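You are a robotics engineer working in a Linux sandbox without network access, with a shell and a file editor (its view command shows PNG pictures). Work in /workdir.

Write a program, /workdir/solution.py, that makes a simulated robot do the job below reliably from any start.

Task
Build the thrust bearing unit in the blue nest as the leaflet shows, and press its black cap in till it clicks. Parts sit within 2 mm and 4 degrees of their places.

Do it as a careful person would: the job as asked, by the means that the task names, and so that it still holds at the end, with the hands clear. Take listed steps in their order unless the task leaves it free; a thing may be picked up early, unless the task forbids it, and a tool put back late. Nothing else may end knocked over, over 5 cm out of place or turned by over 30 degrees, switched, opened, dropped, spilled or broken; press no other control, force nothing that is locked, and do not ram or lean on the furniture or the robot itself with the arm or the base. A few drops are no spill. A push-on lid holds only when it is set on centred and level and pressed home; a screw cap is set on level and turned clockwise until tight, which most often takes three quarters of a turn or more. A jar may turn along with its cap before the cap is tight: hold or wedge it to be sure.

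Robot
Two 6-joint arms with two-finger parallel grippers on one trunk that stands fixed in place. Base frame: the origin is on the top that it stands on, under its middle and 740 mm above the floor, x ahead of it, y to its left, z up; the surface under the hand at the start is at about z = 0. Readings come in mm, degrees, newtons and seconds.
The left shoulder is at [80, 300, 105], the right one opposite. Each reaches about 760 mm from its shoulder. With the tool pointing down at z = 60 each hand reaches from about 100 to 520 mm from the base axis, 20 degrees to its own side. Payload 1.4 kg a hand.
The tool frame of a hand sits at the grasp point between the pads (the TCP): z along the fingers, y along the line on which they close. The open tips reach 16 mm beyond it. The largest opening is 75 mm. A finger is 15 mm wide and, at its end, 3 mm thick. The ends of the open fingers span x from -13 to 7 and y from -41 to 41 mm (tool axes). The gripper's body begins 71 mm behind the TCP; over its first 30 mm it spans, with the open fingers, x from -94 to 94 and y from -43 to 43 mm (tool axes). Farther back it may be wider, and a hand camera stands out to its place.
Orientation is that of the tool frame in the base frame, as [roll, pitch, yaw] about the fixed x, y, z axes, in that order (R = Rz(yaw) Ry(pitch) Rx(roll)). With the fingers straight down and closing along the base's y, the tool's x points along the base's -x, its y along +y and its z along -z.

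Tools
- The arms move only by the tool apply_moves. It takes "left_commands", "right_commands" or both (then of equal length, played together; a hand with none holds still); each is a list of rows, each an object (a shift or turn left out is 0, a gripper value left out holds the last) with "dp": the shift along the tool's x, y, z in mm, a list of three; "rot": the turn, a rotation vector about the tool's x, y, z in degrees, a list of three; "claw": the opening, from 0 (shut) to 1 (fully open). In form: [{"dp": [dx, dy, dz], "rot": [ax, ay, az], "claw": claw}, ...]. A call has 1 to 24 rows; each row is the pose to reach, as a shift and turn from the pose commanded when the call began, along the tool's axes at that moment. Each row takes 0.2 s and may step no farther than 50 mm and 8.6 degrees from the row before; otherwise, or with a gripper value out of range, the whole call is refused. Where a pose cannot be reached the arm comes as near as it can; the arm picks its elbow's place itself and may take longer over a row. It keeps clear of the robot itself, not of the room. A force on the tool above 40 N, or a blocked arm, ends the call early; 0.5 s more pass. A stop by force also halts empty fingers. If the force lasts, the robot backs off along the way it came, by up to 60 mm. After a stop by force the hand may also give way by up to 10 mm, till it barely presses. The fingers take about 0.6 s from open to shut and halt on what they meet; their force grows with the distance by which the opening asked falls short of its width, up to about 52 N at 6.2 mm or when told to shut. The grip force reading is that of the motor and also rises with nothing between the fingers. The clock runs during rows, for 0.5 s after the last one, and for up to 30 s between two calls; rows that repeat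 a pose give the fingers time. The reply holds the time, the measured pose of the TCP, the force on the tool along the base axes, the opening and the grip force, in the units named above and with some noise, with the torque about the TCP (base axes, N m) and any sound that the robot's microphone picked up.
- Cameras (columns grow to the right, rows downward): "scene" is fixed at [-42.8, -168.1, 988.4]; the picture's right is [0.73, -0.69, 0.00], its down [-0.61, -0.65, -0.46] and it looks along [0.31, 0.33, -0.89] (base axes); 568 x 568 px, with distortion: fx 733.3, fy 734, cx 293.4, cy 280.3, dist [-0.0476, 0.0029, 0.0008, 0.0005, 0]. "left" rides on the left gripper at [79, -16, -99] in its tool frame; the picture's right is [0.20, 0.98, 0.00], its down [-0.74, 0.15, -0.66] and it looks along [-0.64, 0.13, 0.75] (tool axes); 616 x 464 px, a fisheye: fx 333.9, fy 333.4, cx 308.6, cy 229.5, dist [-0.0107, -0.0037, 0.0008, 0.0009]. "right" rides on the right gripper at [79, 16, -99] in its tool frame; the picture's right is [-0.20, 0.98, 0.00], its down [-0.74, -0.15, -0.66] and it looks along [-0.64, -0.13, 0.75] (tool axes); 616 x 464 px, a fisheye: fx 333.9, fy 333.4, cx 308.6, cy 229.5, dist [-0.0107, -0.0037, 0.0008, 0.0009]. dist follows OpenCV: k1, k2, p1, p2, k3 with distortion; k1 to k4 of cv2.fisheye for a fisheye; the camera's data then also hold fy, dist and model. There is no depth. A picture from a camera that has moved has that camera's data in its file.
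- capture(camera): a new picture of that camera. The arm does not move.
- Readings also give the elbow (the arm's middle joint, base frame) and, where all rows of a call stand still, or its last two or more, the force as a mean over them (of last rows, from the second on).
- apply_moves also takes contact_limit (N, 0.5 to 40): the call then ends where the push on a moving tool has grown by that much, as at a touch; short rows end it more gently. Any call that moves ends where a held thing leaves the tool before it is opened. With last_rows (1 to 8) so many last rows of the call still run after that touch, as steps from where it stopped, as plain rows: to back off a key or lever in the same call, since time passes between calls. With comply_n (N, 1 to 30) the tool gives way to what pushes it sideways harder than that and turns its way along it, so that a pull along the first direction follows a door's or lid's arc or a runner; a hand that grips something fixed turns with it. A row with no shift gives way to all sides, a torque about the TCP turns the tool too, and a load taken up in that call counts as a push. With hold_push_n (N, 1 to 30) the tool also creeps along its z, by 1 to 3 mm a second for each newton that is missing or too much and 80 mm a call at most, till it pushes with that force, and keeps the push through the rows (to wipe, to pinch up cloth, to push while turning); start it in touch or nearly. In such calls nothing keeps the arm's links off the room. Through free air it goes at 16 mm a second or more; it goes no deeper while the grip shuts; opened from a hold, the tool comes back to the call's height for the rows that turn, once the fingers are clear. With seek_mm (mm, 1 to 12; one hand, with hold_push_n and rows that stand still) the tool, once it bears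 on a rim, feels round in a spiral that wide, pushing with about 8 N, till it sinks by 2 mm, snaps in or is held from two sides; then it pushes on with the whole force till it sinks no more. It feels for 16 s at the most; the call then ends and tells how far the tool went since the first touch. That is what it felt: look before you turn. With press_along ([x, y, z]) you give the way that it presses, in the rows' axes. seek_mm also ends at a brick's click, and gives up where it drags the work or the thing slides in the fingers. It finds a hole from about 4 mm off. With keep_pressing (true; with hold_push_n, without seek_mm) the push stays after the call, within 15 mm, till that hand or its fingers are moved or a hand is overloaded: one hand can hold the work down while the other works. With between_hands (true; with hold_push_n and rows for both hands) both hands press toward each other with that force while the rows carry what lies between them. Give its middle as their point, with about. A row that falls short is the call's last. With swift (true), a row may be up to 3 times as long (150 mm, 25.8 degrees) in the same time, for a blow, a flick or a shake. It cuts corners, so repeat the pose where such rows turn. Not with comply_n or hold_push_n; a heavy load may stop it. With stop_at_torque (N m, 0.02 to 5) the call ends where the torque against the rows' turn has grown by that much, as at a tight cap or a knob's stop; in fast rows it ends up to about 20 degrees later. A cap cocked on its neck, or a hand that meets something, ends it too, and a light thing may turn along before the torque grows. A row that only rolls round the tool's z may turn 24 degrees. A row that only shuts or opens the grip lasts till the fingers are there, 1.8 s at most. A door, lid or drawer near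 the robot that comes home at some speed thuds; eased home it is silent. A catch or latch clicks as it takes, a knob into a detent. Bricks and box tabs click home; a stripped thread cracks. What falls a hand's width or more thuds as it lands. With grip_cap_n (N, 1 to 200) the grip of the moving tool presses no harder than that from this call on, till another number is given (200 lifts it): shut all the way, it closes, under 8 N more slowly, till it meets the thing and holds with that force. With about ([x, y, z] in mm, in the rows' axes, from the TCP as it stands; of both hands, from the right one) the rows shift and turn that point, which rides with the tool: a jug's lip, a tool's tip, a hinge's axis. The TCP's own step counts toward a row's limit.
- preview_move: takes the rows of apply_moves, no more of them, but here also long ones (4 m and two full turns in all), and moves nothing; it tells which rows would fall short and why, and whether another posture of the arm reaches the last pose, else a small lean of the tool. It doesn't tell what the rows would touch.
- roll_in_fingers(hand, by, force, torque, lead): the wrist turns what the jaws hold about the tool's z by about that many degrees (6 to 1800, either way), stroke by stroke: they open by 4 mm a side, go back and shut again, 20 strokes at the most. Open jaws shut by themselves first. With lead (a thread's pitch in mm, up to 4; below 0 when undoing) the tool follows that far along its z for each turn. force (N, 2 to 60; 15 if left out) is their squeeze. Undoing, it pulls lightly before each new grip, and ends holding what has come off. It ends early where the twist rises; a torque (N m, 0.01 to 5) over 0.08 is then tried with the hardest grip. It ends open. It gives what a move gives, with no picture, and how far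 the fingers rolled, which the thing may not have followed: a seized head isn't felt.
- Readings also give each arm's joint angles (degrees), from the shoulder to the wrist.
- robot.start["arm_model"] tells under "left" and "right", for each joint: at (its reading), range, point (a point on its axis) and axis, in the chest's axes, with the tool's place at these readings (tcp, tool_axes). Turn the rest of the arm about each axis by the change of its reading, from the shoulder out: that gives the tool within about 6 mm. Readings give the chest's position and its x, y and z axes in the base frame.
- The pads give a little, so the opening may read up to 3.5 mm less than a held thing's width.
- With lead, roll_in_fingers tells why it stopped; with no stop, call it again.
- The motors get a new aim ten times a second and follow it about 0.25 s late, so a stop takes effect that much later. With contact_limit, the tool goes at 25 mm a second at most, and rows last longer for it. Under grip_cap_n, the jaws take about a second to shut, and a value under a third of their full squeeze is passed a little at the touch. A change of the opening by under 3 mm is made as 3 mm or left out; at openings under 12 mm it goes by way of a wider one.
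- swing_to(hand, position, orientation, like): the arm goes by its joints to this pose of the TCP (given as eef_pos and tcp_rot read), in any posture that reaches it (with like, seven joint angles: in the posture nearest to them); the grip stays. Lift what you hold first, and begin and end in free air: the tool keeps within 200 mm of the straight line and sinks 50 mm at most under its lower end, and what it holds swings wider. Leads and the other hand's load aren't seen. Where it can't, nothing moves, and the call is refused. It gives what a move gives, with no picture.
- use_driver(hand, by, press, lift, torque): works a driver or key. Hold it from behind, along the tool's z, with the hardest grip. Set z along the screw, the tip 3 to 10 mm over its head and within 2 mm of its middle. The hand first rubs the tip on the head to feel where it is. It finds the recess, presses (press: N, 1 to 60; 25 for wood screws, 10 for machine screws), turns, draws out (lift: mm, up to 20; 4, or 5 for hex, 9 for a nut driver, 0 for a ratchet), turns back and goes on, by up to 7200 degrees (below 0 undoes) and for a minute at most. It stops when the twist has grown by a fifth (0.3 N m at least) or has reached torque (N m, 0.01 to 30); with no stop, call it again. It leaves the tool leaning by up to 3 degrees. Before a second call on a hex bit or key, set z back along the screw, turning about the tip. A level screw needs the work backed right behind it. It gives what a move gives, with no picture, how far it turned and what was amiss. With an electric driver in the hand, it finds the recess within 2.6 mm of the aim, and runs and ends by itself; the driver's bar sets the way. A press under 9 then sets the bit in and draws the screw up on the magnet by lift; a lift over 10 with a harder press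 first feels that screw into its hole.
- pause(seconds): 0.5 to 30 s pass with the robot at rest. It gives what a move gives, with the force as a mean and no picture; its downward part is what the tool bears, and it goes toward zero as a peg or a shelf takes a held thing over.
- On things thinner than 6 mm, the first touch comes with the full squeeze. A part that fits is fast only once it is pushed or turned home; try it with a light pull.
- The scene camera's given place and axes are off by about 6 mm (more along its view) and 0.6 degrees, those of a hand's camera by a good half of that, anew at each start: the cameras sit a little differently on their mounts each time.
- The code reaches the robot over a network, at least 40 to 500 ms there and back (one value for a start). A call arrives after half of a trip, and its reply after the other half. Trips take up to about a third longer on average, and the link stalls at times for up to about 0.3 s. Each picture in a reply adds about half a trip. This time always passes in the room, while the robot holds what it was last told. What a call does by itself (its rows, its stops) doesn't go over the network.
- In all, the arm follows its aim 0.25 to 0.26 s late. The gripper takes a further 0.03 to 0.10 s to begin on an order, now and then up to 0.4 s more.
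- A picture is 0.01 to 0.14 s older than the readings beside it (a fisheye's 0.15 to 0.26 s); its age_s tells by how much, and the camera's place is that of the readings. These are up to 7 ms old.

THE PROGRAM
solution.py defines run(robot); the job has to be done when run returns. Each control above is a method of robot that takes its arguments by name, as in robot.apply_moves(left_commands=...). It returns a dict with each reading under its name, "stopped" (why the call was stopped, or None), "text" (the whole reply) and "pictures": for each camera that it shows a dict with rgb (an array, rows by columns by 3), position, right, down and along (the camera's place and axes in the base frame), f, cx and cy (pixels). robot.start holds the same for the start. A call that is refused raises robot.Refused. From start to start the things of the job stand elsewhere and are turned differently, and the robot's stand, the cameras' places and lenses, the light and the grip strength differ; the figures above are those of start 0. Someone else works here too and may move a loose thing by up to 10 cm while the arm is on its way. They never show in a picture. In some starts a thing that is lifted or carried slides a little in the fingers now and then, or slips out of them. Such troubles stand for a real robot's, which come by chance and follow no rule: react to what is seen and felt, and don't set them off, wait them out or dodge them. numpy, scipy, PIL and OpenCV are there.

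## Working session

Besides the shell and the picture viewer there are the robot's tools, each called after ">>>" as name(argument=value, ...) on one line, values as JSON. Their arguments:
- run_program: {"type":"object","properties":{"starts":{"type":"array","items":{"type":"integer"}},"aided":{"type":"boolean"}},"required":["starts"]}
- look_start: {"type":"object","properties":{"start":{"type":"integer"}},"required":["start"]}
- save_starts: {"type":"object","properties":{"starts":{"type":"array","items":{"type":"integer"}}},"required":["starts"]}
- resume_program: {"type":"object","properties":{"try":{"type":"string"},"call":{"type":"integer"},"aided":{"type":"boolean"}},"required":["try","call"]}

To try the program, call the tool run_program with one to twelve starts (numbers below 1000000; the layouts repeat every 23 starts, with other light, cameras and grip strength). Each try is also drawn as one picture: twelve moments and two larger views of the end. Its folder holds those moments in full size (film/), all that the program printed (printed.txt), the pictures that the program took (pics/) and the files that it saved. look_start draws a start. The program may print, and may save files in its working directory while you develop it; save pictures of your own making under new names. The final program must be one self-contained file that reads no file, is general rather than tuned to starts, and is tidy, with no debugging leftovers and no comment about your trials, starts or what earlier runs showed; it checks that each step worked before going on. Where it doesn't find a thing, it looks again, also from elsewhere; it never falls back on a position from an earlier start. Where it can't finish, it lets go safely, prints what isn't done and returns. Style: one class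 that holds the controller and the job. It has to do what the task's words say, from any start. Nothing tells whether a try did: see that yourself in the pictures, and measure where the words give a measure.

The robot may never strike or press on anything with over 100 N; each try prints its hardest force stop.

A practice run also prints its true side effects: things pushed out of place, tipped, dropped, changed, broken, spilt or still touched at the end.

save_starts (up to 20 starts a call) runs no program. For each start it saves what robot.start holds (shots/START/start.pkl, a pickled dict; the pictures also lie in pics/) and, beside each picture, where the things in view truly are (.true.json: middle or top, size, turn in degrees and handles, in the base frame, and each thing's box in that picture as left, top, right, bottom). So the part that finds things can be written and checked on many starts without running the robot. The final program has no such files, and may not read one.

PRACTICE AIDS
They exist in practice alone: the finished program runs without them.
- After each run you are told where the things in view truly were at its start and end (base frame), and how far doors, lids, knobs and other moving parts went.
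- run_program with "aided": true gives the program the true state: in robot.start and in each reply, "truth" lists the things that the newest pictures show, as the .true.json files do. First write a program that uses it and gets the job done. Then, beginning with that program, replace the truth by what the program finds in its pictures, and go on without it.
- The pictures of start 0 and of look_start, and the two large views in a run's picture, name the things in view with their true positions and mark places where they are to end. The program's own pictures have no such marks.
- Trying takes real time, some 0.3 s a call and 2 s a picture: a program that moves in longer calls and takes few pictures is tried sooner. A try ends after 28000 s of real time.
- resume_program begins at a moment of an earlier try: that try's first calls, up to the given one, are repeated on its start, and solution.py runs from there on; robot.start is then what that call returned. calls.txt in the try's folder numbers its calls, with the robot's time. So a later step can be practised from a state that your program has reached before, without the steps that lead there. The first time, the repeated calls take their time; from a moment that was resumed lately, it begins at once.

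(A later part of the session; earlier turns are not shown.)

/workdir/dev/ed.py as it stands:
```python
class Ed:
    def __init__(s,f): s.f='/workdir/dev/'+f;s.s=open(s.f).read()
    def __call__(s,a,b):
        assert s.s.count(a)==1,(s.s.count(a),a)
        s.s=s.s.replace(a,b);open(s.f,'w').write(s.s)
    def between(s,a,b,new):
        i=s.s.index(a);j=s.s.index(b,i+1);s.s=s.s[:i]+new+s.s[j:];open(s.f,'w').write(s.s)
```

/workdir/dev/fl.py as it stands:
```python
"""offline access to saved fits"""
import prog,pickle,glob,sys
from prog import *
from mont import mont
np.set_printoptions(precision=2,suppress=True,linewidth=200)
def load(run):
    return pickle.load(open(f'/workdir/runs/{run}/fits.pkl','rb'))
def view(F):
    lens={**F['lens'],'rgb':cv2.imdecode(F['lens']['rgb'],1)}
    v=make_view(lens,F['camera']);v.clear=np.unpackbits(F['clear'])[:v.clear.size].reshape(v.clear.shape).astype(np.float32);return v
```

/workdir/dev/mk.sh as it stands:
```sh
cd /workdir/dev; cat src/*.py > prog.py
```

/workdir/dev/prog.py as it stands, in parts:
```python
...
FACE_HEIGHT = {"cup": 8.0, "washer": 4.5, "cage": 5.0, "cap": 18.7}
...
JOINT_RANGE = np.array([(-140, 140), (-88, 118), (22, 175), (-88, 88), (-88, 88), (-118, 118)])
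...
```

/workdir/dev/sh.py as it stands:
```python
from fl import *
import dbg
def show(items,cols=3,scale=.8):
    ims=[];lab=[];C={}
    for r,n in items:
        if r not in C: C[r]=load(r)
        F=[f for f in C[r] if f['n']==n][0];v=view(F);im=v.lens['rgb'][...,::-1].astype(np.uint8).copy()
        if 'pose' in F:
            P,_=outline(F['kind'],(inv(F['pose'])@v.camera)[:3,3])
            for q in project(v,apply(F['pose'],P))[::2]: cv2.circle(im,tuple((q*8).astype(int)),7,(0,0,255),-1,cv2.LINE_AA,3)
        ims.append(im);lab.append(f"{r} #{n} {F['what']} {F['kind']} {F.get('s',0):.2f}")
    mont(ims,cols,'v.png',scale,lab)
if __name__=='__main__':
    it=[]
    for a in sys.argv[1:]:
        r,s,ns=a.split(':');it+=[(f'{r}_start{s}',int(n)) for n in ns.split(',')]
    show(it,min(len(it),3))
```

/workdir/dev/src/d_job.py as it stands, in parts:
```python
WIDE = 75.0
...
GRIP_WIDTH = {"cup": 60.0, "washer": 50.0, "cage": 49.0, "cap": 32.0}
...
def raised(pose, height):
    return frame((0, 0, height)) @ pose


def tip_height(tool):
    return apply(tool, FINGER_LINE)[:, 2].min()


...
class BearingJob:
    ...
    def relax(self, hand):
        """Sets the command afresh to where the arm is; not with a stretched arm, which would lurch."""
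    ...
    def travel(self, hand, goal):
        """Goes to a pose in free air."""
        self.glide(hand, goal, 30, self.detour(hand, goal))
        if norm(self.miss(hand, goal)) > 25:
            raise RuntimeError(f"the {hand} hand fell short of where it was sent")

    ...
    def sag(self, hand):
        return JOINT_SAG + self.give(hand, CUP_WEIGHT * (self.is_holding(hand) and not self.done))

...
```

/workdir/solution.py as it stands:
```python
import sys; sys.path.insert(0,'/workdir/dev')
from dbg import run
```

```bash
cd /workdir/dev; cp prog.py prog_ok1.py; for r in 018 024; do python3 st.py $r | grep -E "^glide|^settle|^leaf|^rel|^held|^push"; echo; done; grep -h -B3 -A0 "cap is not where" ../runs/024*/log.txt | cut -c1-170; grep -h -A12 "cap is not where" ../runs/024*/log.txt | grep -E "SEARCH|LOCATE" | cut -c1-150; grep -h "SEARCH" ../runs/024_start209/log.txt
```

```text
glide miss n 1037 | 0.14(018:27#197) 0.17(018:10#130) | med 2.03 | 18.46(018:80#248) 18.57(018:80#305)
glide strain n 1037 | 0.00(018:10#105) 0.00(018:10#108) | med 0.00 | 18.00(018:48#263) 26.00(018:48#260)
held tip cage n 49 | -0.40(018:27) -0.20(018:16) | med 0.80 | 1.70(018:22) 1.90(018:22)
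held tip washer n 87 | -1.60(018:41) -1.60(018:41) | med 0.30 | 1.90(018:29) 2.30(018:29)
leaf raw n 12 | 4.08(018:48) 7.13(018:22) | med 12.81 | 43.15(018:80) 223.80(018:103)
leaf shifted n 11 | 7.64(018:20) 7.82(018:21) | med 10.82 | 12.03(018:48) 19.17(018:41)
push n 9 | 15.00(018:41) 20.00(018:20) | med 25.00 | 30.00(018:27) 30.00(018:29)
rel F n 50 | 1.44(018:22#55) 1.98(018:29#55) | med 4.19 | 7.57(018:27#114) 13.64(018:48#372)
rel cap x n 10 | -2.60(018:48#408) -2.50(018:21#231) | med -1.10 | 0.40(018:10#249) 7.00(018:48#372)
rel cap y n 10 | -0.90(018:41#308) -0.20(018:10#249) | med 0.20 | 0.90(018:48#408) 2.10(018:48#372)
rel cap z n 10 | -11.80(018:74#227) -11.70(018:27#293) | med -10.80 | -7.40(018:29#233) 2.10(018:48#372)
rel cup x n 10 | -0.90(018:21#52) -0.90(018:27#58) | med -0.40 | 0.20(018:10#59) 0.50(018:80#113)
rel cup y n 10 | -1.00(018:10#59) -0.80(018:74#49) | med 0.50 | 0.90(018:48#61) 1.00(018:22#55)
rel cup z n 10 | -9.00(018:80#113) -8.80(018:27#58) | med -8.20 | -6.00(018:21#52) -2.40(018:22#55)
rel ring x n 30 | -0.64(018:41#189) -0.62(018:48#109) | med 0.14 | 0.92(018:48#174) 1.07(018:16#155)
rel ring y n 30 | -1.20(018:20#150) -0.90(018:21#180) | med 0.30 | 1.30(018:48#109) 1.50(018:41#109)
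rel ring z n 30 | -2.30(018:48#231) -1.00(018:22#260) | med 0.30 | 1.90(018:16#155) 2.50(018:41#235)
settle calls n 139 | 0.00(018:21#247) 0.00(018:27#307) | med 3.00 | 8.00(018:80#42) 8.00(018:80#89)

glide miss n 610 | 0.10(024:103#36) 0.24(024:234#118) | med 2.02 | 12.60(024:80#258) 13.21(024:80#260)
glide strain n 610 | 0.00(024:103#103) 0.00(024:103#105) | med 0.00 | inf(024:218#303) inf(024:218#306)
held tip cage n 31 | -1.60(024:48) -1.30(024:48) | med 0.70 | 2.00(024:200) 2.00(024:200)
held tip washer n 65 | -1.10(024:209) -1.00(024:234) | med 0.30 | 1.10(024:209) 1.20(024:48)
leaf raw n 8 | 4.00(024:48) 8.85(024:103) | med 17.55 | 23.35(024:234) 43.98(024:80)
leaf shifted n 8 | 2.52(024:103) 6.45(024:200) | med 11.65 | 12.30(024:80) 27.87(024:209)
push n 8 | 20.00(024:218) 25.00(024:16) | med 25.00 | 30.00(024:103) 30.00(024:200)
rel F n 40 | 1.54(024:48#226) 2.07(024:209#51) | med 4.60 | 7.44(024:103#159) 7.82(024:234#214)
rel cap x n 8 | -1.60(024:48#226) -1.30(024:200#256) | med -1.00 | 0.40(024:103#211) 1.20(024:218#318)
rel cap y n 8 | -0.70(024:234#260) -0.30(024:209#242) | med 0.40 | 1.20(024:200#256) 1.20(024:218#318)
rel cap z n 8 | -13.20(024:209#242) -12.70(024:48#226) | med -11.50 | -10.50(024:200#256) -7.90(024:16#224)
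rel cup x n 8 | -1.00(024:200#71) -1.00(024:48#61) | med -0.30 | 0.00(024:80#89) 0.20(024:218#132)
rel cup y n 8 | 0.10(024:103#42) 0.10(024:16#40) | med 0.50 | 1.30(024:209#51) 1.40(024:200#71)
rel cup z n 8 | -9.00(024:234#59) -8.80(024:218#132) | med -8.40 | -7.90(024:209#51) -6.20(024:200#71)
rel ring x n 24 | -0.82(024:103#85) -0.81(024:209#205) | med 0.10 | 0.54(024:234#176) 0.81(024:234#214)
rel ring y n 24 | -1.60(024:234#176) -1.00(024:16#80) | med 0.20 | 0.90(024:48#155) 1.10(024:48#192)
rel ring z n 24 | -2.60(024:48#192) -2.10(024:209#205) | med 0.10 | 1.00(024:16#119) 1.00(024:48#155)
settle calls n 107 | 0.00(024:200#269) 0.00(024:234#272) | med 3.00 | 8.00(024:48#59) 8.00(024:80#117)

    fit#139 c276 cap sup 0.75 at [ 635.4 -337.5   -1.9] tilt [1.1 2.8] d [ 0.9 -2.3  0.7] [-0.2  0.1  0. ]
  c277 glide right [ 631.1 -335.3   37.4] by [] strain 0 miss [ 0.8  0.  -3. ] dq [ 0.   0.7 -0.6  0.2  0.1  0.1]
    fit#140 c278 cap sup 0.33 at [ 637.5 -334.7   -0.2] tilt [1.7 4. ] d [ 0.3 -3.3  1.8] [1.3 0.3 0. ]
TROUBLE c278 done=4 the cap is not where it was expected
--
PLAN c228 take the cap left [338.6 114.4  38.4] lean 5 4 twist 0 cost 11 strain 0 previews 1
  c229 glide left [338.6 114.4  73.4] by [] strain 0 miss [-0.6  0.1 -5.1] dq [-0.1  0.7  0.2 -0.2 -0.  -0.1]
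    fit#103 c230 cap sup 0.04 at [337.1 115.2  -0.2] tilt [0.4 1.8] d [0.8 0.7 0. ] [-0.  0. -0.]
TROUBLE c230 done=4 the cap is not where it was expected
--
    fit#126 c261 cap sup 0.74 at [ 636.1 -336.1   -1.5] tilt [1.2 3. ] d [ 0.3 -1.6  0.5] [-0.   0.4 -0. ]
  c262 glide right [ 630.9 -333.8   37.5] by [] strain 0 miss [-0.2 -0.9 -3.4] dq [-0.1  0.5 -0.2  0.1 -0.1  0.1]
    fit#127 c263 cap sup 0.27 at [ 637.6 -334.2    0.4] tilt [1.3 3.7] d [ 0.1 -2.3  2. ] [0.6 0.4 0. ]
TROUBLE c263 done=4 the cap is not where it was expected
SEARCH c284 cap [ 652. -346.    0.]
SEARCH c236 cap [314.5  45.5   0. ]
SEARCH c269 cap [ 631.  -338.5    0. ]
SEARCH c20 nest [ 347.5 -221.5    0. ]
SEARCH c27 cup [ 259.  -275.5    0. ]
SEARCH c61 washer [ 289.  -131.5   22. ]
SEARCH c127 cage [221.5  27.5  22. ]
SEARCH c170 washer [256. -67.  22.]
SEARCH c215 cap [ 538. -469.    0.]
```

```bash
cd /workdir/dev; awk '/TROUBLE c278/,/REL.*cap down/' ../runs/024_start218/log.txt | grep -v "seen#" | cut -c1-170 | head -30; python3 sh.py 024:218:139,140 024:80:127
```

```text
TROUBLE c278 done=4 the cap is not where it was expected
  c279 glide right [ 631.9 -335.3   88.9] by [] strain 24 miss [0.3 0.  3.5] dq [ 0.  -0.8  0.9 -0.6 -0.   0. ]
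  c280 jaws (75.0,) 75.0 0.0 moved [-1.8 -0.4 -2.3]
  c281 glide right [ 230.  -298.3  125. ] by [] strain 23 miss [-3.1  0.1  0.3] dq [-0.1 -0.8  0.5  0.2 -0.1  0.2]
SEARCH c284 cap [ 652. -346.    0.]
PLAN c285 take the cap right [ 646.1 -345.5   37.4] lean 36 36 twist 0 cost 77 strain 0 previews 1
  c286 glide right [ 646.1 -345.5   88.5] by [] strain 0 miss [-1.1 -1.1  1.2] dq [-0.1 -0.2  0.   0.3  0.1 -0.1]
LOCATE#147 c287 cap ok sup 0.75 at [ 636.9 -337.2   -3.3] tilt [1.1 2.8] tone -0.80 0.03 0.17 place [ 652. -346.    0.]
PLAN c288 take the cap right [ 632.3 -338.    34.3] lean 34 36 twist 30 cost 85 strain 0 previews 1
  c289 glide right [ 632.3 -338.    71.7] by [] strain 0 miss [-0.  -0.1  1.9] dq [ 0.  -0.1 -0.2  0.1  0.2  0.2]
    fit#148 c290 cap sup 0.76 at [ 637.5 -336.3   -3.8] tilt [1.  2.9] d [ 0.2 -1.2 -0.4] [0.1 0.2 0. ]
  c291 glide right [ 632.9 -337.    57.3] by [] strain 0 miss [ 0.1 -0.3 -6. ] dq [-0.   0.6  0.1 -0.3 -0.  -0. ]
    fit#149 c292 cap sup 0.71 at [ 638.3 -334.3   -3.3] tilt [0.8 3. ] d [ 0.8 -1.9  0.6] [-0.1  0.2 -0. ]
  c293 glide right [ 633.5 -335.    35.7] by [] strain 0 miss [ 0.4 -0.2 -2. ] dq [-0.1  0.4 -0.3  0.  -0.1 -0. ]
    fit#150 c294 cap sup 0.58 at [ 642.5 -332.7   -3.1] tilt [0.9 3. ] d [-2.  -4.1  0.4] [ 0.  -0.1  0. ]
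  c299 settle 5 calls miss [-0.4  0.5  0.6] rot [-0.3 -1.1 -0. ]
    fit#151 c300 cap sup 0.64 at [ 643.4 -333.1   -3.5] tilt [0.7 2.7] d [-0.9 -0.4 -0.4] [-0.3  0.   0. ]
  c301 jaws (0,) 30.6 54.4 moved [-0.2  0.1  0. ]
  c302 glide right [ 637.4 -332.9   45.1] by [] strain 0 miss [-2.1  0.2 -2.4] dq [ 0.  -0.1  0.6 -0.   0.   0. ]
  c303 glide right [ 638.6 -334.    90.5] by [] strain inf miss [ 0.1 -0.5  2. ] dq [-0.  -0.8  1.2 -0.7  0.  -0. ]
    fit#152 c304 cap sup 0.72 at [ 644.2 -333.5   53.8] tilt [1.2 3.2] d [ 0.5 -0.1 -1.2] [-0.   0.9  0. ]
  HELD cap [ 0.5 -0.1 -1.2] [-0.   0.9  0. ] tip 22.1
PLAN c305 put the cap in as it is held right [ 334.4 -230.    67.5] lean 37  twist  cost 29 strain 0 previews 1
  c306 glide right [ 334.4 -230.    88.5] by [350, 283] strain inf miss [0.7 2.  1.4] dq [-0.1  0.3 -0.6  0.3 -1.  -0.8]
    fit#153 c307 cap sup 0.68 at [ 343.1 -227.8   51.4] tilt [-1.1  2.3] d [ 0.4 -0.1 -0.1] [ 0.1 -0.   0. ]
  HELD cap [ 0.4 -0.1 -0.1] [ 0.1 -0.   0. ] tip 22.2
    fit#154 c307 nest sup 0.91 at [ 343.5 -231.8   -0.2] tilt [1.  2.6] d [-1.4 -1.3 -0.3] [-0.1 -0.6 -1.4]
  c308 glide right [ 336.8 -230.5   71.8] by [] strain 0 miss [-1.3 -0.2 -4.9] dq [-0.   1.1 -0.1  0.3 -0.   0.1]
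    fit#155 c309 cap sup 0.61 at [ 343.2 -230.6   28.4] tilt [-0.5  2.2] d [ 0. -0.  0.] [-0.   0.1  0. ]
  HELD cap [ 0. -0.  0.] [-0.   0.1  0. ] tip 22.2
```

View /workdir/dev/v.png

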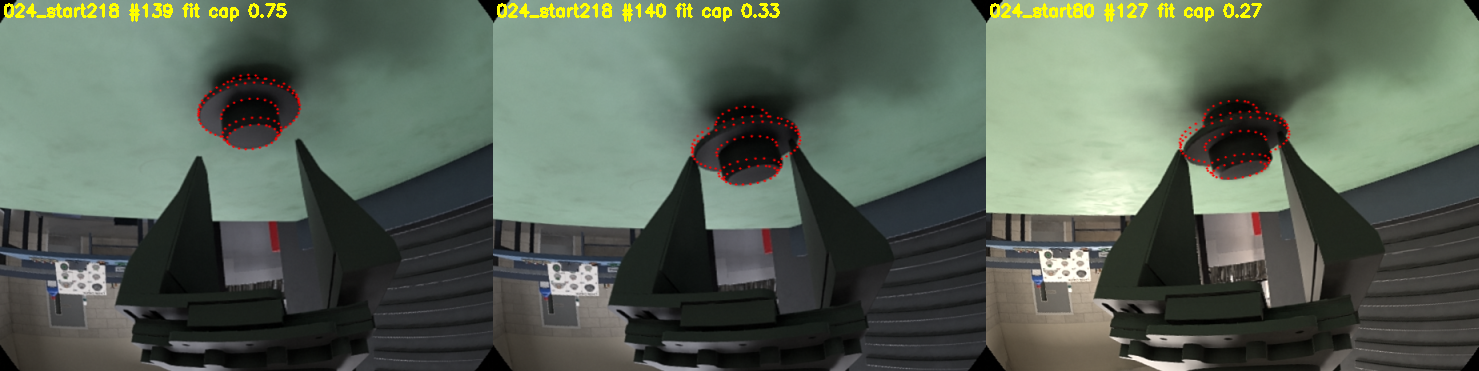

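```bash
cd /workdir/dev; python3 - <<'E'
from ed import Ed
e=Ed('src/d_job.py')
e('''GRIP_WIDTH = {"cup": 60.0, "washer": 50.0, "cage": 49.0, "cap": 32.0}
''','''GRIP_WIDTH = {"cup": 60.0, "washer": 50.0, "cage": 49.0, "cap": 32.0}
OPENING = {"cup": WIDE, "washer": 68.0, "cage": 67.0, "cap": 72.0}
''')
e("        for joints in joint_rows - self.sag(hand):","        for joints in np.clip(joint_rows - self.sag(hand), *JOINT_RANGE.T):")
e('''                self.travel(hand, arm.home)
''','''                self.travel(hand, arm.home)
                self.relax(hand)
''')
e('''        fingers = [(x, side * (GRIP_WIDTH[kind] / 2 + y), 16 - back) for back in range(0, 33, 8) for side in (-1, 1)
                   for x in np.linspace(-5 - back, 6, 4) for y in (0, 12 + back / 5)]
''','''        fingers = [(x, side * y, 16 - back) for back in range(0, 33, 8) for side in (-1, 1)
                   for x in np.linspace(-5 - back, 6, 4) for y in (GRIP_WIDTH[kind] / 2, OPENING[kind] / 2 + 3 + back / 5)]
''')
e("tips[:, 1] += np.sign(tips[:, 1]) * (GRIP_WIDTH[kind] / 2 - 4)","tips[:, 1] += np.sign(tips[:, 1]) * (OPENING[kind] / 2 - 13)")
e('''        hold = raised(hold, max(-tip_height(hold) - on_peg, 0))
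        self.arms[hand].opening = min(GRIP_WIDTH[kind] + 18, WIDE)
''','''        lowest = FACE_HEIGHT[kind] + 3.5 if kind == "cap" else -1 if on_peg else 0
        hold = raised(hold, max(lowest - tip_height(hold), 0))
        self.arms[hand].opening = OPENING[kind]
''')
E
sh mk.sh; printf "import sys; sys.path.insert(0,'/workdir/dev')\nfrom dbg import run_drops as run\n" > stub_drop.py; cp stub_drop.py ../solution.py; rm -rf ../runs/017*
```

```text
(no output)
```

>>> run_program(starts=[207,208,210,211,212,213,214,215,216,217], aided=true)

```text
start 207: the program ran to its end; ended at 1088 s after 683 calls; force stops 0; side effects: none; picture: runs/025_start207/film.png
truly, at the start (base frame, mm): plated bearing cup middle [132.0, 50.0, 14.0], turned 102.0 degrees; bearing washer middle [304.0, 173.0, 24.0], turned -104.0 degrees; roller cage middle [342.0, 320.0, 25.0], turned -104.0 degrees; bearing washer middle [323.0, 246.0, 24.0], turned -104.0 degrees; dust cap middle [305.0, -42.0, 17.0], turned -23.0 degrees; peg board middle [323.0, 246.0, 13.0], turned -104.0 degrees; leaflet middle [533.0, 168.0, 133.0], turned -85.0 degrees
truly, at the end (base frame, mm): plated bearing cup middle [280.0, 50.0, 20.0], turned -153.0 degrees; bearing washer middle [280.0, 50.0, 16.0], turned -127.0 degrees; roller cage middle [284.0, 53.0, 32.0], turned -159.0 degrees; bearing washer middle [323.0, 246.0, 24.0], turned -104.0 degrees; dust cap middle [305.0, -42.0, 17.0], turned -23.0 degrees; peg board middle [323.0, 246.0, 13.0], turned -104.0 degrees; leaflet middle [533.0, 168.0, 133.0], turned -85.0 degrees
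TROUBLE c26 done=0 no cup lies where one seemed to be
DROP 57 cup at [256.1  50.1  51.6] from nest 25
TROUBLE c59 done=0 test drop
DROP 173 cage at [286.1  51.8  52.9] from nest 11
TROUBLE c175 done=2 test drop
TROUBLE c197 done=2 the fingers missed the cage
TROUBLE c214 done=2 the fingers missed the cage
TROUBLE c257 done=2 no cage lies where one seemed to be
TROUBLE c314 done=2 the fingers missed the cage
TROUBLE c364 done=2 the cage is not where it was expected
TROUBLE c422 done=2 the fingers missed the cage
TROUBLE c441 done=2 the fingers missed the cage
TROUBLE c463 done=2 the fingers missed the cage
TROUBLE c526 done=2 the fingers missed the cage
TROUBLE c545 done=2 the fingers missed the cage
TROUBLE c564 done=2 the fingers missed the cage
TROUBLE c590 done=2 the fingers missed the cage
TROUBLE c616 done=2 the fingers missed the cage
COAX c619
COAX c630
TROUBLE c658 done=2 the fingers missed the cage
TROUBLE c679 done=2 the fingers missed the cage
Not done: putting in the cage, putting in the washer, putting in the cap, pressing the cap home (the fingers missed the cage).
MOVED []
END calls 683 time 1087.2 done 2 clicked False

start 208: the program ran to its end; ended at 1286 s after 842 calls; force stops 0; side effects: none; picture: runs/025_start208/film.png
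truly, at the start (base frame, mm): plated bearing cup middle [312.0, 81.0, 14.0], turned -17.0 degrees; bearing washer middle [384.0, 269.0, 24.0], turned -148.0 degrees; roller cage middle [512.0, 350.0, 25.0], turned -148.0 degrees; bearing washer middle [448.0, 310.0, 24.0], turned -148.0 degrees; dust cap middle [66.0, -94.0, 17.0], turned 132.0 degrees; peg board middle [448.0, 310.0, 13.0], turned -148.0 degrees; leaflet middle [508.0, -8.0, 133.0], turned -122.0 degrees
truly, at the end (base frame, mm): plated bearing cup middle [269.0, 156.0, 20.0], turned -36.0 degrees; bearing washer middle [269.0, 156.0, 16.0], turned 95.0 degrees; roller cage middle [269.0, 156.0, 22.0], turned 126.0 degrees; bearing washer middle [269.0, 156.0, 27.0], turned -136.0 degrees; dust cap middle [318.0, -7.0, 21.0], turned -87.0 degrees; peg board middle [448.0, 310.0, 13.0], turned -148.0 degrees; leaflet middle [508.0, -8.0, 133.0], turned -122.0 degrees
TROUBLE c39 done=0 stopped in row 6 (left hand): the held thing left the tool; the commanded pose is now the measured one
DROP 62 cup at [286.9 123.9  48.8] from nest 33
TROUBLE c64 done=0 test drop
TROUBLE c86 done=0 stopped in row 6 (left hand): the held thing left the tool; the commanded pose is now the measured one
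TROUBLE c111 done=0 stopped in row 5 (left hand): the held thing left the tool; the commanded pose is now the measured one
DROP 180 washer at [326.2 189.6  50.2] from nest 73
TROUBLE c182 done=1 test drop
DROP 256 cage at [315.5 163.4  47.6] from nest 52
TROUBLE c258 done=2 test drop
DROP 328 washer at [414.2 252.7  46.9] from nest 182
TROUBLE c330 done=3 test drop
DROP 439 cap at [254.6  87.4  53.7] from nest 62
TROUBLE c441 done=4 test drop
TROUBLE c464 done=4 the fingers missed the cap
TROUBLE c495 done=4 the fingers missed the cap
TROUBLE c522 done=4 the fingers missed the cap
TROUBLE c544 done=4 stopped in row 6 (left hand): the held thing left the tool; the commanded pose is now the measured one
TROUBLE c551 done=4 no cap lies where one seemed to be
TROUBLE c560 done=4 no cap lies where one seemed to be
TROUBLE c591 done=4 no cap lies where one seemed to be
TROUBLE c629 done=4 no cap lies where one seemed to be
TROUBLE c659 done=4 no cap lies where one seemed to be
TROUBLE c689 done=4 no cap lies where one seemed to be
TROUBLE c719 done=4 no cap lies where one seemed to be
TROUBLE c749 done=4 no cap lies where one seemed to be
TROUBLE c779 done=4 no cap lies where one seemed to be
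TROUBLE c809 done=4 no cap lies where one seemed to be
TROUBLE c839 done=4 no cap lies where one seemed to be
Not done: putting in the cap, pressing the cap home (no cap lies where one seemed to be).
MOVED []
END calls 842 time 1285.4 done 4 clicked False

start 210: the program ran to its end; ended at 522 s after 369 calls; force stops 0; side effects: none; picture: runs/025_start210/film.png
truly, at the start (base frame, mm): plated bearing cup middle [351.0, -96.0, 14.0], turned -29.0 degrees; bearing washer middle [259.0, 277.0, 24.0], turned -67.0 degrees; roller cage middle [201.0, 418.0, 25.0], turned -67.0 degrees; bearing washer middle [230.0, 348.0, 24.0], turned -67.0 degrees; dust cap middle [357.0, -276.0, 17.0], turned 144.0 degrees; peg board middle [230.0, 348.0, 13.0], turned -67.0 degrees; leaflet middle [516.0, 112.0, 133.0], turned -92.0 degrees
truly, at the end (base frame, mm): plated bearing cup middle [280.0, 100.0, 20.0], turned -4.0 degrees; dust cap middle [280.0, 100.0, 34.0], turned -159.0 degrees; peg board middle [230.0, 347.0, 13.0], turned -67.0 degrees; leaflet middle [516.0, 112.0, 133.0], turned -92.0 degrees
DROP 42 cup at [336.3 -28.5  52.3] from nest 156
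TROUBLE c44 done=0 test drop
DROP 123 washer at [240.6 337.2  50.9] from nest 236
TROUBLE c125 done=1 test drop
DROP 265 washer at [271.4 261.2  52.5] from nest 158
TROUBLE c267 done=3 test drop
The unit is built, and its cap has clicked in.
MOVED []
END calls 369 time 521.7 done 5 clicked True

start 211: the program ran to its end; ended at 970 s after 673 calls; force stops 0; side effects: none; picture: runs/025_start211/film.png
truly, at the start (base frame, mm): plated bearing cup middle [151.0, -27.0, 14.0], turned -116.0 degrees; bearing washer middle [429.0, 221.0, 24.0], turned -150.0 degrees; roller cage middle [560.0, 298.0, 25.0], turned -150.0 degrees; bearing washer middle [495.0, 259.0, 24.0], turned -150.0 degrees; dust cap middle [339.0, 120.0, 17.0], turned 78.0 degrees; peg board middle [495.0, 259.0, 13.0], turned -150.0 degrees; leaflet middle [525.0, -3.0, 133.0], turned -136.0 degrees
truly, at the end (base frame, mm): plated bearing cup middle [268.0, 156.0, 20.0], turned -75.0 degrees; bearing washer middle [268.0, 156.0, 27.0], turned -130.0 degrees; dust cap middle [268.0, 156.0, 43.0], turned -92.0 degrees; peg board middle [495.0, 259.0, 13.0], turned -150.0 degrees; leaflet middle [525.0, -3.0, 133.0], turned -136.0 degrees
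DROP 91 washer at [277.2 150.1  52. ] from nest 11
TROUBLE c93 done=1 test drop
DROP 140 cage at [319.  151.6  52. ] from nest 53
TROUBLE c142 done=2 test drop
DROP 212 washer at [440.1 209.4  50.3] from nest 184
TROUBLE c214 done=3 test drop
DROP 286 cap at [288.1 137.3  52.4] from nest 25
TROUBLE c288 done=4 test drop
TROUBLE c295 done=4 no cap lies where one seemed to be
TROUBLE c388 done=4 the fingers missed the cap
TROUBLE c399 done=4 no cap lies where one seemed to be
TROUBLE c413 done=4 no cap lies where one seemed to be
TROUBLE c440 done=4 no cap lies where one seemed to be
TROUBLE c539 done=4 the fingers missed the cap
TROUBLE c635 done=4 the cap is not where it was expected
Not done: putting in the cap, pressing the cap home (the cap is not where it was expected).
MOVED []
END calls 673 time 970.0 done 4 clicked False

start 212: the program ran to its end; ended at 731 s after 448 calls; force stops 0; side effects: none; picture: runs/025_start212/film.png
truly, at the start (base frame, mm): plated bearing cup middle [399.0, -179.0, 14.0], turned -79.0 degrees; bearing washer middle [276.0, -42.0, 24.0], turned -24.0 degrees; roller cage middle [137.0, 20.0, 25.0], turned -24.0 degrees; bearing washer middle [207.0, -11.0, 24.0], turned -24.0 degrees; dust cap middle [572.0, -323.0, 17.0], turned 140.0 degrees; leaflet middle [517.0, 4.0, 133.0], turned -55.0 degrees; peg board middle [207.0, -11.0, 13.0], turned -24.0 degrees
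truly, at the end (base frame, mm): plated bearing cup middle [268.0, -156.0, 20.0], turned -51.0 degrees; bearing washer middle [268.0, -156.0, 27.0], turned -41.0 degrees; roller cage middle [268.0, -156.0, 22.0], turned -64.0 degrees; dust cap middle [268.0, -156.0, 34.0], turned -162.0 degrees; peg board middle [207.0, -11.0, 13.0], turned -24.0 degrees; leaflet middle [517.0, 4.0, 133.0], turned -55.0 degrees
DROP 56 cup at [ 325.1 -156.1   50.1] from nest 57
TROUBLE c58 done=0 test drop
DROP 118 washer at [ 260.8 -112.8   49.1] from nest 43
TROUBLE c120 done=1 test drop
DROP 228 washer at [ 278.  -113.4   48.9] from nest 43
TROUBLE c230 done=3 test drop
TROUBLE c238 done=3 no washer lies where one seemed to be
TROUBLE c265 done=3 no washer lies where one seemed to be
DROP 389 cap at [ 292.1 -153.3   52.6] from nest 25
TROUBLE c391 done=4 test drop
The unit is built, and its cap has clicked in.
MOVED []
END calls 448 time 730.8 done 5 clicked True

start 213: the program ran to its end; ended at 746 s after 528 calls; force stops 0; side effects: none; picture: runs/025_start213/film.png
truly, at the start (base frame, mm): plated bearing cup middle [353.0, -63.0, 14.0], turned 133.0 degrees; bearing washer middle [322.0, 179.0, 24.0], turned -69.0 degrees; roller cage middle [268.0, 321.0, 25.0], turned -69.0 degrees; bearing washer middle [295.0, 250.0, 24.0], turned -69.0 degrees; dust cap middle [283.0, -259.0, 17.0], turned -136.0 degrees; peg board middle [295.0, 250.0, 13.0], turned -69.0 degrees; leaflet middle [582.0, 45.0, 133.0], turned -70.0 degrees
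truly, at the end (base frame, mm): plated bearing cup middle [280.0, 50.0, 20.0], turned 58.0 degrees; bearing washer middle [322.0, 179.0, 24.0], turned -69.0 degrees; roller cage middle [268.0, 321.0, 25.0], turned -69.0 degrees; bearing washer middle [295.0, 250.0, 24.0], turned -69.0 degrees; dust cap middle [283.0, -259.0, 17.0], turned -136.0 degrees; peg board middle [295.0, 250.0, 13.0], turned -69.0 degrees; leaflet middle [582.0, 45.0, 133.0], turned -70.0 degrees
DROP 51 cup at [329.1   4.   54.2] from nest 70
TROUBLE c53 done=0 test drop
TROUBLE c61 done=0 no cup lies where one seemed to be
TROUBLE c69 done=0 no cup lies where one seemed to be
TROUBLE c139 done=0 no cup lies where one seemed to be
TROUBLE c147 done=0 no cup lies where one seemed to be
TROUBLE c171 done=0 no cup lies where one seemed to be
TROUBLE c210 done=0 no cup lies where one seemed to be
TROUBLE c250 done=0 no cup lies where one seemed to be
TROUBLE c290 done=0 no cup lies where one seemed to be
TROUBLE c330 done=0 no cup lies where one seemed to be
TROUBLE c370 done=0 no cup lies where one seemed to be
TROUBLE c410 done=0 no cup lies where one seemed to be
TROUBLE c448 done=0 no cup lies where one seemed to be
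TROUBLE c486 done=0 no cup lies where one seemed to be
TROUBLE c525 done=0 no cup lies where one seemed to be
Not done: putting in the cup, putting in the washer, putting in the cage, putting in the washer, putting in the cap, pressing the cap home (no cup lies where one seemed to be).
MOVED []
END calls 528 time 745.6 done 0 clicked False

start 214: the program ran to its end; ended at 839 s after 610 calls; force stops 0; side effects: none; picture: runs/025_start214/film.png
truly, at the start (base frame, mm): plated bearing cup middle [181.0, -77.0, 14.0], turned 141.0 degrees; bearing washer middle [144.0, 61.0, 24.0], turned -117.0 degrees; roller cage middle [213.0, 196.0, 25.0], turned -117.0 degrees; bearing washer middle [179.0, 129.0, 24.0], turned -117.0 degrees; dust cap middle [288.0, -188.0, 17.0], turned -40.0 degrees; leaflet middle [597.0, -121.0, 133.0], turned -106.0 degrees; peg board middle [179.0, 129.0, 13.0], turned -117.0 degrees
truly, at the end (base frame, mm): plated bearing cup middle [280.0, -100.0, 20.0], turned 154.0 degrees; bearing washer middle [279.0, -100.0, 27.0], turned -156.0 degrees; roller cage middle [279.0, -100.0, 22.0], turned -104.0 degrees; bearing washer middle [280.0, -100.0, 16.0], turned -124.0 degrees; dust cap middle [280.0, -100.0, 34.0], turned -42.0 degrees; peg board middle [179.0, 128.0, 13.0], turned -117.0 degrees; leaflet middle [597.0, -121.0, 133.0], turned -106.0 degrees
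DROP 39 cup at [188.  -68.8  52.4] from nest 96
TROUBLE c41 done=0 test drop
TROUBLE c105 done=1 stopped in row 6 (left hand): the held thing left the tool; the commanded pose is now the measured one
TROUBLE c132 done=1 stopped in row 9 (left hand): the held thing left the tool; the commanded pose is now the measured one
TROUBLE c190 done=1 no washer lies where one seemed to be
DROP 257 cage at [285.1 -74.4  54.6] from nest 34
TROUBLE c259 done=2 test drop
TROUBLE c385 done=3 the fingers missed the washer
TROUBLE c399 done=3 the washer is not where it was expected
DROP 448 washer at [266.7 -87.6  50.7] from nest 14
TROUBLE c450 done=3 test drop
TROUBLE c494 done=3 stopped in row 8 (right hand): the held thing left the tool; the commanded pose is now the measured one
DROP 550 cap at [ 290.7 -158.4   50.2] from nest 67
TROUBLE c552 done=4 test drop
The unit is built, and its cap has clicked in.
MOVED []
END calls 610 time 838.3 done 5 clicked True

start 215: the program ran to its end; ended at 478 s after 368 calls; force stops 0; side effects: none; picture: runs/025_start215/film.png
truly, at the start (base frame, mm): plated bearing cup middle [211.0, -171.0, 14.0], turned -120.0 degrees; bearing washer middle [378.0, 142.0, 24.0], turned -69.0 degrees; roller cage middle [324.0, 284.0, 25.0], turned -69.0 degrees; bearing washer middle [351.0, 213.0, 24.0], turned -69.0 degrees; dust cap middle [384.0, -50.0, 17.0], turned 62.0 degrees; peg board middle [351.0, 213.0, 13.0], turned -69.0 degrees; leaflet middle [567.0, 96.0, 133.0], turned -92.0 degrees
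truly, at the end (base frame, mm): plated bearing cup middle [280.0, 100.0, 20.0], turned -100.0 degrees; dust cap middle [280.0, 100.0, 34.0], turned 162.0 degrees; peg board middle [351.0, 213.0, 13.0], turned -69.0 degrees; leaflet middle [567.0, 96.0, 133.0], turned -92.0 degrees
DROP 42 cup at [ 245.3 -120.2   51.9] from nest 219
TROUBLE c44 done=0 test drop
DROP 107 washer at [286.8 100.7  51.3] from nest 1
TROUBLE c109 done=1 test drop
DROP 139 cage at [327.4 253.4  48.7] from nest 158
TROUBLE c141 done=2 test drop
DROP 212 washer at [299.  112.9  50.4] from nest 18
TROUBLE c214 done=3 test drop
DROP 291 cap at [318.6  59.   53.3] from nest 50
TROUBLE c293 done=4 test drop
The unit is built, and its cap has clicked in.
MOVED []
END calls 368 time 478.1 done 5 clicked True

start 216: the program ran to its end; ended at 601 s after 418 calls; force stops 0; side effects: none; picture: runs/025_start216/film.png
truly, at the start (base frame, mm): plated bearing cup middle [394.0, 142.0, 14.0], turned -124.0 degrees; bearing washer middle [435.0, 372.0, 24.0], turned -165.0 degrees; roller cage middle [582.0, 410.0, 25.0], turned -165.0 degrees; bearing washer middle [509.0, 391.0, 24.0], turned -165.0 degrees; dust cap middle [119.0, -26.0, 17.0], turned 106.0 degrees; leaflet middle [479.0, -19.0, 133.0], turned -138.0 degrees; peg board middle [509.0, 391.0, 13.0], turned -165.0 degrees
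truly, at the end (base frame, mm): plated bearing cup middle [339.0, 227.0, 20.0], turned -133.0 degrees; dust cap middle [339.0, 227.0, 34.0], turned 171.0 degrees; leaflet middle [479.0, -19.0, 133.0], turned -138.0 degrees; peg board middle [509.0, 391.0, 13.0], turned -165.0 degrees
DROP 48 cup at [381.3 176.4  50. ] from nest 68
TROUBLE c50 done=0 test drop
DROP 123 washer at [416.7 322.8  49. ] from nest 119
TROUBLE c125 done=1 test drop
DROP 193 cage at [400.2 250.6  53. ] from nest 62
TROUBLE c195 done=2 test drop
DROP 252 washer at [350.8 235.4  49.5] from nest 10
TROUBLE c254 done=3 test drop
TROUBLE c275 done=3 there is no room to put the washer in as it is held
SETDOWN c275 left washer
TROUBLE c291 done=3 the washer is not where it was expected
TROUBLE c296 done=3 no washer lies where one seemed to be
The unit is built, and its cap has clicked in.
MOVED []
END calls 418 time 600.1 done 5 clicked True

start 217: the program ran to its end; ended at 862 s after 572 calls; force stops 0; side effects: none; picture: runs/025_start217/film.png
truly, at the start (base frame, mm): plated bearing cup middle [206.0, -210.0, 14.0], turned 174.0 degrees; bearing washer middle [366.0, 138.0, 24.0], turned -62.0 degrees; roller cage middle [295.0, 272.0, 25.0], turned -62.0 degrees; bearing washer middle [331.0, 205.0, 24.0], turned -62.0 degrees; dust cap middle [332.0, -177.0, 17.0], turned 162.0 degrees; peg board middle [331.0, 205.0, 13.0], turned -62.0 degrees; leaflet middle [588.0, -10.0, 133.0], turned -88.0 degrees
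truly, at the end (base frame, mm): plated bearing cup middle [267.0, -86.0, 30.0], turned 178.0 degrees; bearing washer middle [366.0, 138.0, 24.0], turned -62.0 degrees; roller cage middle [295.0, 272.0, 25.0], turned -62.0 degrees; bearing washer middle [331.0, 205.0, 24.0], turned -62.0 degrees; dust cap middle [332.0, -177.0, 17.0], turned 162.0 degrees; peg board middle [331.0, 205.0, 13.0], turned -62.0 degrees
DROP 47 cup at [275.1 -70.7  52.7] from nest 64
TROUBLE c49 done=0 test drop
TROUBLE c56 done=0 no cup lies where one seemed to be
TROUBLE c64 done=0 no cup lies where one seemed to be
TROUBLE c102 done=0 no cup lies where one seemed to be
TROUBLE c141 done=0 no cup lies where one seemed to be
TROUBLE c180 done=0 no cup lies where one seemed to be
TROUBLE c220 done=0 no cup lies where one seemed to be
TROUBLE c258 done=0 no cup lies where one seemed to be
TROUBLE c296 done=0 no cup lies where one seemed to be
TROUBLE c335 done=0 no cup lies where one seemed to be
TROUBLE c374 done=0 no cup lies where one seemed to be
TROUBLE c413 done=0 no cup lies where one seemed to be
TROUBLE c451 done=0 no cup lies where one seemed to be
TROUBLE c491 done=0 no cup lies where one seemed to be
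TROUBLE c530 done=0 no cup lies where one seemed to be
TROUBLE c569 done=0 no cup lies where one seemed to be
Not done: putting in the cup, putting in the washer, putting in the cage, putting in the washer, putting in the cap, pressing the cap home (no cup lies where one seemed to be).
MOVED []
END calls 572 time 861.9 done 0 clicked False
```

```bash
cd /workdir/dev; for s in 207:175 208:441 211:288 213:53 217:49; do echo == $s; awk "/TROUBLE c${s#*:} /,0" ../runs/025_start${s%:*}/log.txt | grep -E "^LOCATE|^SHOWS|jaws \(0|^REL.*down" | head -9 | cut -c1-130; done
```

```text
== 207:175
SHOWS#78 c180 2 cage False sup 0.55 [-1.  -0.5 -4.1] tilt 0.3 tone -0.40 0.58 0.14
LOCATE#79 c180 cage ok sup 0.54 at [290.9  35.3  -5.6] tilt [2.2 1.1] tone -0.45 0.36 0.17 place [279.1  44.2   1.6]
LOCATE#80 c183 cage ok sup 0.77 at [283.8  50.4  30.6] tilt [-22.7 -20.1] tone -0.33 0.52 0.17 place [290.9  35.3  -5.6]
  c194 jaws (0,) 59.0 51.9 moved [ 0.3 -0.1 -0.1]
SHOWS#86 c200 2 cage False sup 0.47 [-0.8 -0.3 -4.2] tilt 0.5 tone -0.47 0.41 0.16
LOCATE#87 c200 cage ok sup 0.75 at [284.9  48.9  30.3] tilt [-23.4 -19.4] tone -0.40 0.53 0.17 place [279.5  44.3   1.7]
SHOWS#88 c200 1 washer True sup 0.53 [-0.1 -0.1 -0.9] tilt 0.4 tone -0.46 0.44 0.15
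LOCATE#89 c203 cage ok sup 0.78 at [283.1  50.6  30.9] tilt [-23.4 -20.1] tone -0.28 0.47 0.17 place [286.8  52.    0. ]
  c211 jaws (0,) 59.0 52.1 moved [ 0.2 -1.1 -0.4]
== 208:441
SHOWS#176 c445 4 cap False sup 0.44 [-0.8  0.3 -1.9] tilt 1.7 tone -0.38 0.06 0.18
LOCATE#177 c445 cap NONE sup 0.58 at [278.6 141.2 -11. ] tilt [-13.6  10.8] tone -0.38 0.06 0.18 place [264.8 149.4   0.3]
LOCATE#178 c448 cap ok sup 0.61 at [343.9  -9.6 -11.4] tilt [0.3 0.9] tone -1.11 0.04 0.18 place [254.2  90.    0. ]
  c462 jaws (0,) 0.0 34.5 moved [-0.2 -0.4 -0. ]
SHOWS#184 c467 4 cap False sup 0.43 [-0.8  0.3 -2. ] tilt 1.7 tone -0.40 0.06 0.18
LOCATE#185 c467 cap NONE sup 0.56 at [260.5 152.   21.9] tilt [0.6 1.6] tone -0.43 0.06 0.18 place [264.6 149.3   0.5]
LOCATE#192 c475 cap ok sup 0.58 at [311.5  14.8  -0.3] tilt [1.5 2.4] tone -1.17 0.03 0.18 place [310.  11.   0.]
  c492 jaws (0,) 47.5 50.1 moved [0.2 0.1 0.1]
SHOWS#198 c498 4 cap False sup 0.45 [-0.7 -0.5 -1.8] tilt 1.6 tone -0.40 0.06 0.18
== 211:288
SHOWS#126 c292 4 cap False sup 0.43 [-0.8  0.2 -2. ] tilt 1.6 tone -0.37 0.05 0.18
LOCATE#127 c292 cap NONE sup 0.56 at [260.9 150.5  21.2] tilt [0.1 2.1] tone -0.40 0.06 0.18 place [264.7 148.    0.4]
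LOCATE#128 c295 cap NONE sup 0.64 at [283.3 142.   -8.4] tilt [-30.7  11.7] tone -0.21 0.06 0.18 place [286.8 138.8   0. ]
LOCATE#135 c303 cap ok sup 0.55 at [403.1  79.    0.4] tilt [0.4 2.7] tone -1.03 0.03 0.19 place [407.5  77.    0. ]
  c318 jaws (0,) 28.5 55.4 moved [-1.  -0.4 -1.8]
REL c338 cap down [-0.3  0.5 -4.5] [-0.1 -0.1 -0.1] [-3.5, 4.1, 11.4]
SHOWS#154 c344 4 cap False sup 0.33 [0.4 0.1 1.3] tilt 0.8 tone -1.14 0.03 0.19
LOCATE#155 c344 cap ok sup 0.53 at [265.5 149.9  25.9] tilt [-0.8  2.4] tone -1.18 0.03 0.19 place [264.7 148.9   0.9]
LOCATE#156 c347 cap ok sup 0.53 at [265.4 149.8  25.8] tilt [-0.6  2.3] tone -1.15 0.02 0.19 place [265.5 149.9  25.9]
== 213:53
SHOWS#22 c57 0 cup False sup 0.22 [0.1 0.2 0.1] tilt 0.4 tone -0.42 -0.73 0.17
LOCATE#23 c57 cup NONE sup 0.25 at [384.5  22.7  15.6] tilt [28.5  1.4] tone -0.04 0.00 -0.01 place [285.9  60.9   3.3]
LOCATE#24 c61 cup NONE sup 0.57 at [434.   12.4   8.7] tilt [-1.4  0.9] tone -0.52 0.99 -0.14 place [327.9   4.    0. ]
LOCATE#31 c69 cup NONE sup 0.48 at [434.5  -0.5  -2.1] tilt [-0.5 -0.5] tone -0.44 0.98 -0.12 place [431.5  -2.5   0. ]
LOCATE#38 c77 cup ok sup 0.51 at [439.7   3.9   2.8] tilt [-3.5 -0.2] tone -0.35 1.01 -0.11 place [431.5  -2.5   0. ]
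  c103 jaws (0,) 59.5 54.0 moved [-0.5 -0.5 -0.4]
REL c125 cup down [-0.6  0.2 -7.1] [ 0.9 -1.4  0.1] [-1.4, -2.8, -0.9]
SHOWS#59 c131 0 cup False sup 0.40 [-0.1 -0.4 -0.9] tilt 0.6 tone -0.45 1.00 -0.11
LOCATE#60 c131 cup NONE sup 0.42 at [284.7  61.4   9. ] tilt [-2.7 -1.4] tone -0.45 1.00 -0.11 place [284.1  61.4   4.5]
== 217:49
SHOWS#21 c53 0 cup False sup 0.22 [ 0.1 -0.2  0. ] tilt 0.4 tone -0.41 -0.73 0.16
LOCATE#22 c53 cup NONE sup 0.30 at [244.8 -97.2   3.7] tilt [2.8 0.3] tone -0.32 0.94 -0.11 place [277.5  -5.8   0.5]
LOCATE#23 c56 cup NONE sup 0.23 at [262.2 -85.8  22.2] tilt [-8.5  3. ] tone -0.51 0.96 -0.12 place [275.8 -71.3   0. ]
LOCATE#30 c64 cup NONE sup 0.62 at [262.1 -91.2  27.9] tilt [-36.    1.4] tone -1.41 1.52 -0.29 place [ 208.  -197.5    0. ]
LOCATE#53 c102 cup NONE sup 0.34 at [ 251.  -103.6   25.7] tilt [-19.7 -12.3] tone -0.65 0.90 -0.14 place [ 208.  -197.5    0. ]
LOCATE#76 c141 cup NONE sup 0.29 at [270.2 -77.2  -9.6] tilt [-14.   -9.9] tone -0.49 0.98 -0.14 place [260.5 -89.5   0. ]
LOCATE#99 c180 cup NONE sup 0.37 at [ 266.7 -101.8   11.5] tilt [-15.9  20.6] tone -1.10 1.62 -0.31 place [ 208.  -197.5    0. ]
LOCATE#122 c220 cup NONE sup 0.29 at [273.3 -84.3  -4.9] tilt [-15.5 -28.8] tone -0.63 0.89 -0.13 place [260.5 -89.5   0. ]
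LOCATE#145 c258 cup NONE sup 0.00 at [ 208.  -197.5    0. ] tilt [0. 0.] tone -0.01 0.00 -0.00 place [ 208.  -197.5    0. ]
```

```bash
cd /workdir/dev; grep -E "^LOCATE" ../runs/025_start208/log.txt | tail -14 | cut -c1-130 | head -7; python3 sh.py 025:207:80 025:208:178,192 025:211:135,155 025:213:31,60 025:217:23,30
```

```text
LOCATE#213 c525 cap NONE sup 0.57 at [261.1 152.1  21.3] tilt [0.3 2.2] tone -0.42 0.06 0.18 place [264.9 149.7   0.4]
LOCATE#220 c533 cap ok sup 0.56 at [311.2  13.9   0.2] tilt [1.3 2.4] tone -1.08 0.04 0.19 place [308.5  11.    0. ]
LOCATE#226 c548 cap NONE sup 0.58 at [277.1 141.9  -3.6] tilt [-29.2  21.3] tone -0.37 0.23 0.15 place [265.  149.5   0.1]
LOCATE#227 c551 cap NONE sup 0.45 at [314.3  -4.4   8.7] tilt [  4.2 -32.5] tone -1.22 0.12 0.18 place [311.8  14.3   0. ]
LOCATE#234 c560 cap NONE sup 0.48 at [  4.2 -15.8  32.4] tilt [-17.   -4.6] tone -0.77 -0.13 0.20 place [  68.5 -101.5    0. ]
LOCATE#253 c591 cap NONE sup 0.38 at [464.2 304.7 -24.3] tilt [-9.2  4.3] tone -0.75 -0.03 0.20 place [488.5 351.5   0. ]
LOCATE#273 c629 cap NONE sup 0.48 at [ 9.1  0.4 10. ] tilt [-12.7  24. ] tone -1.48 -0.16 0.19 place [  68.5 -101.5    0. ]
```

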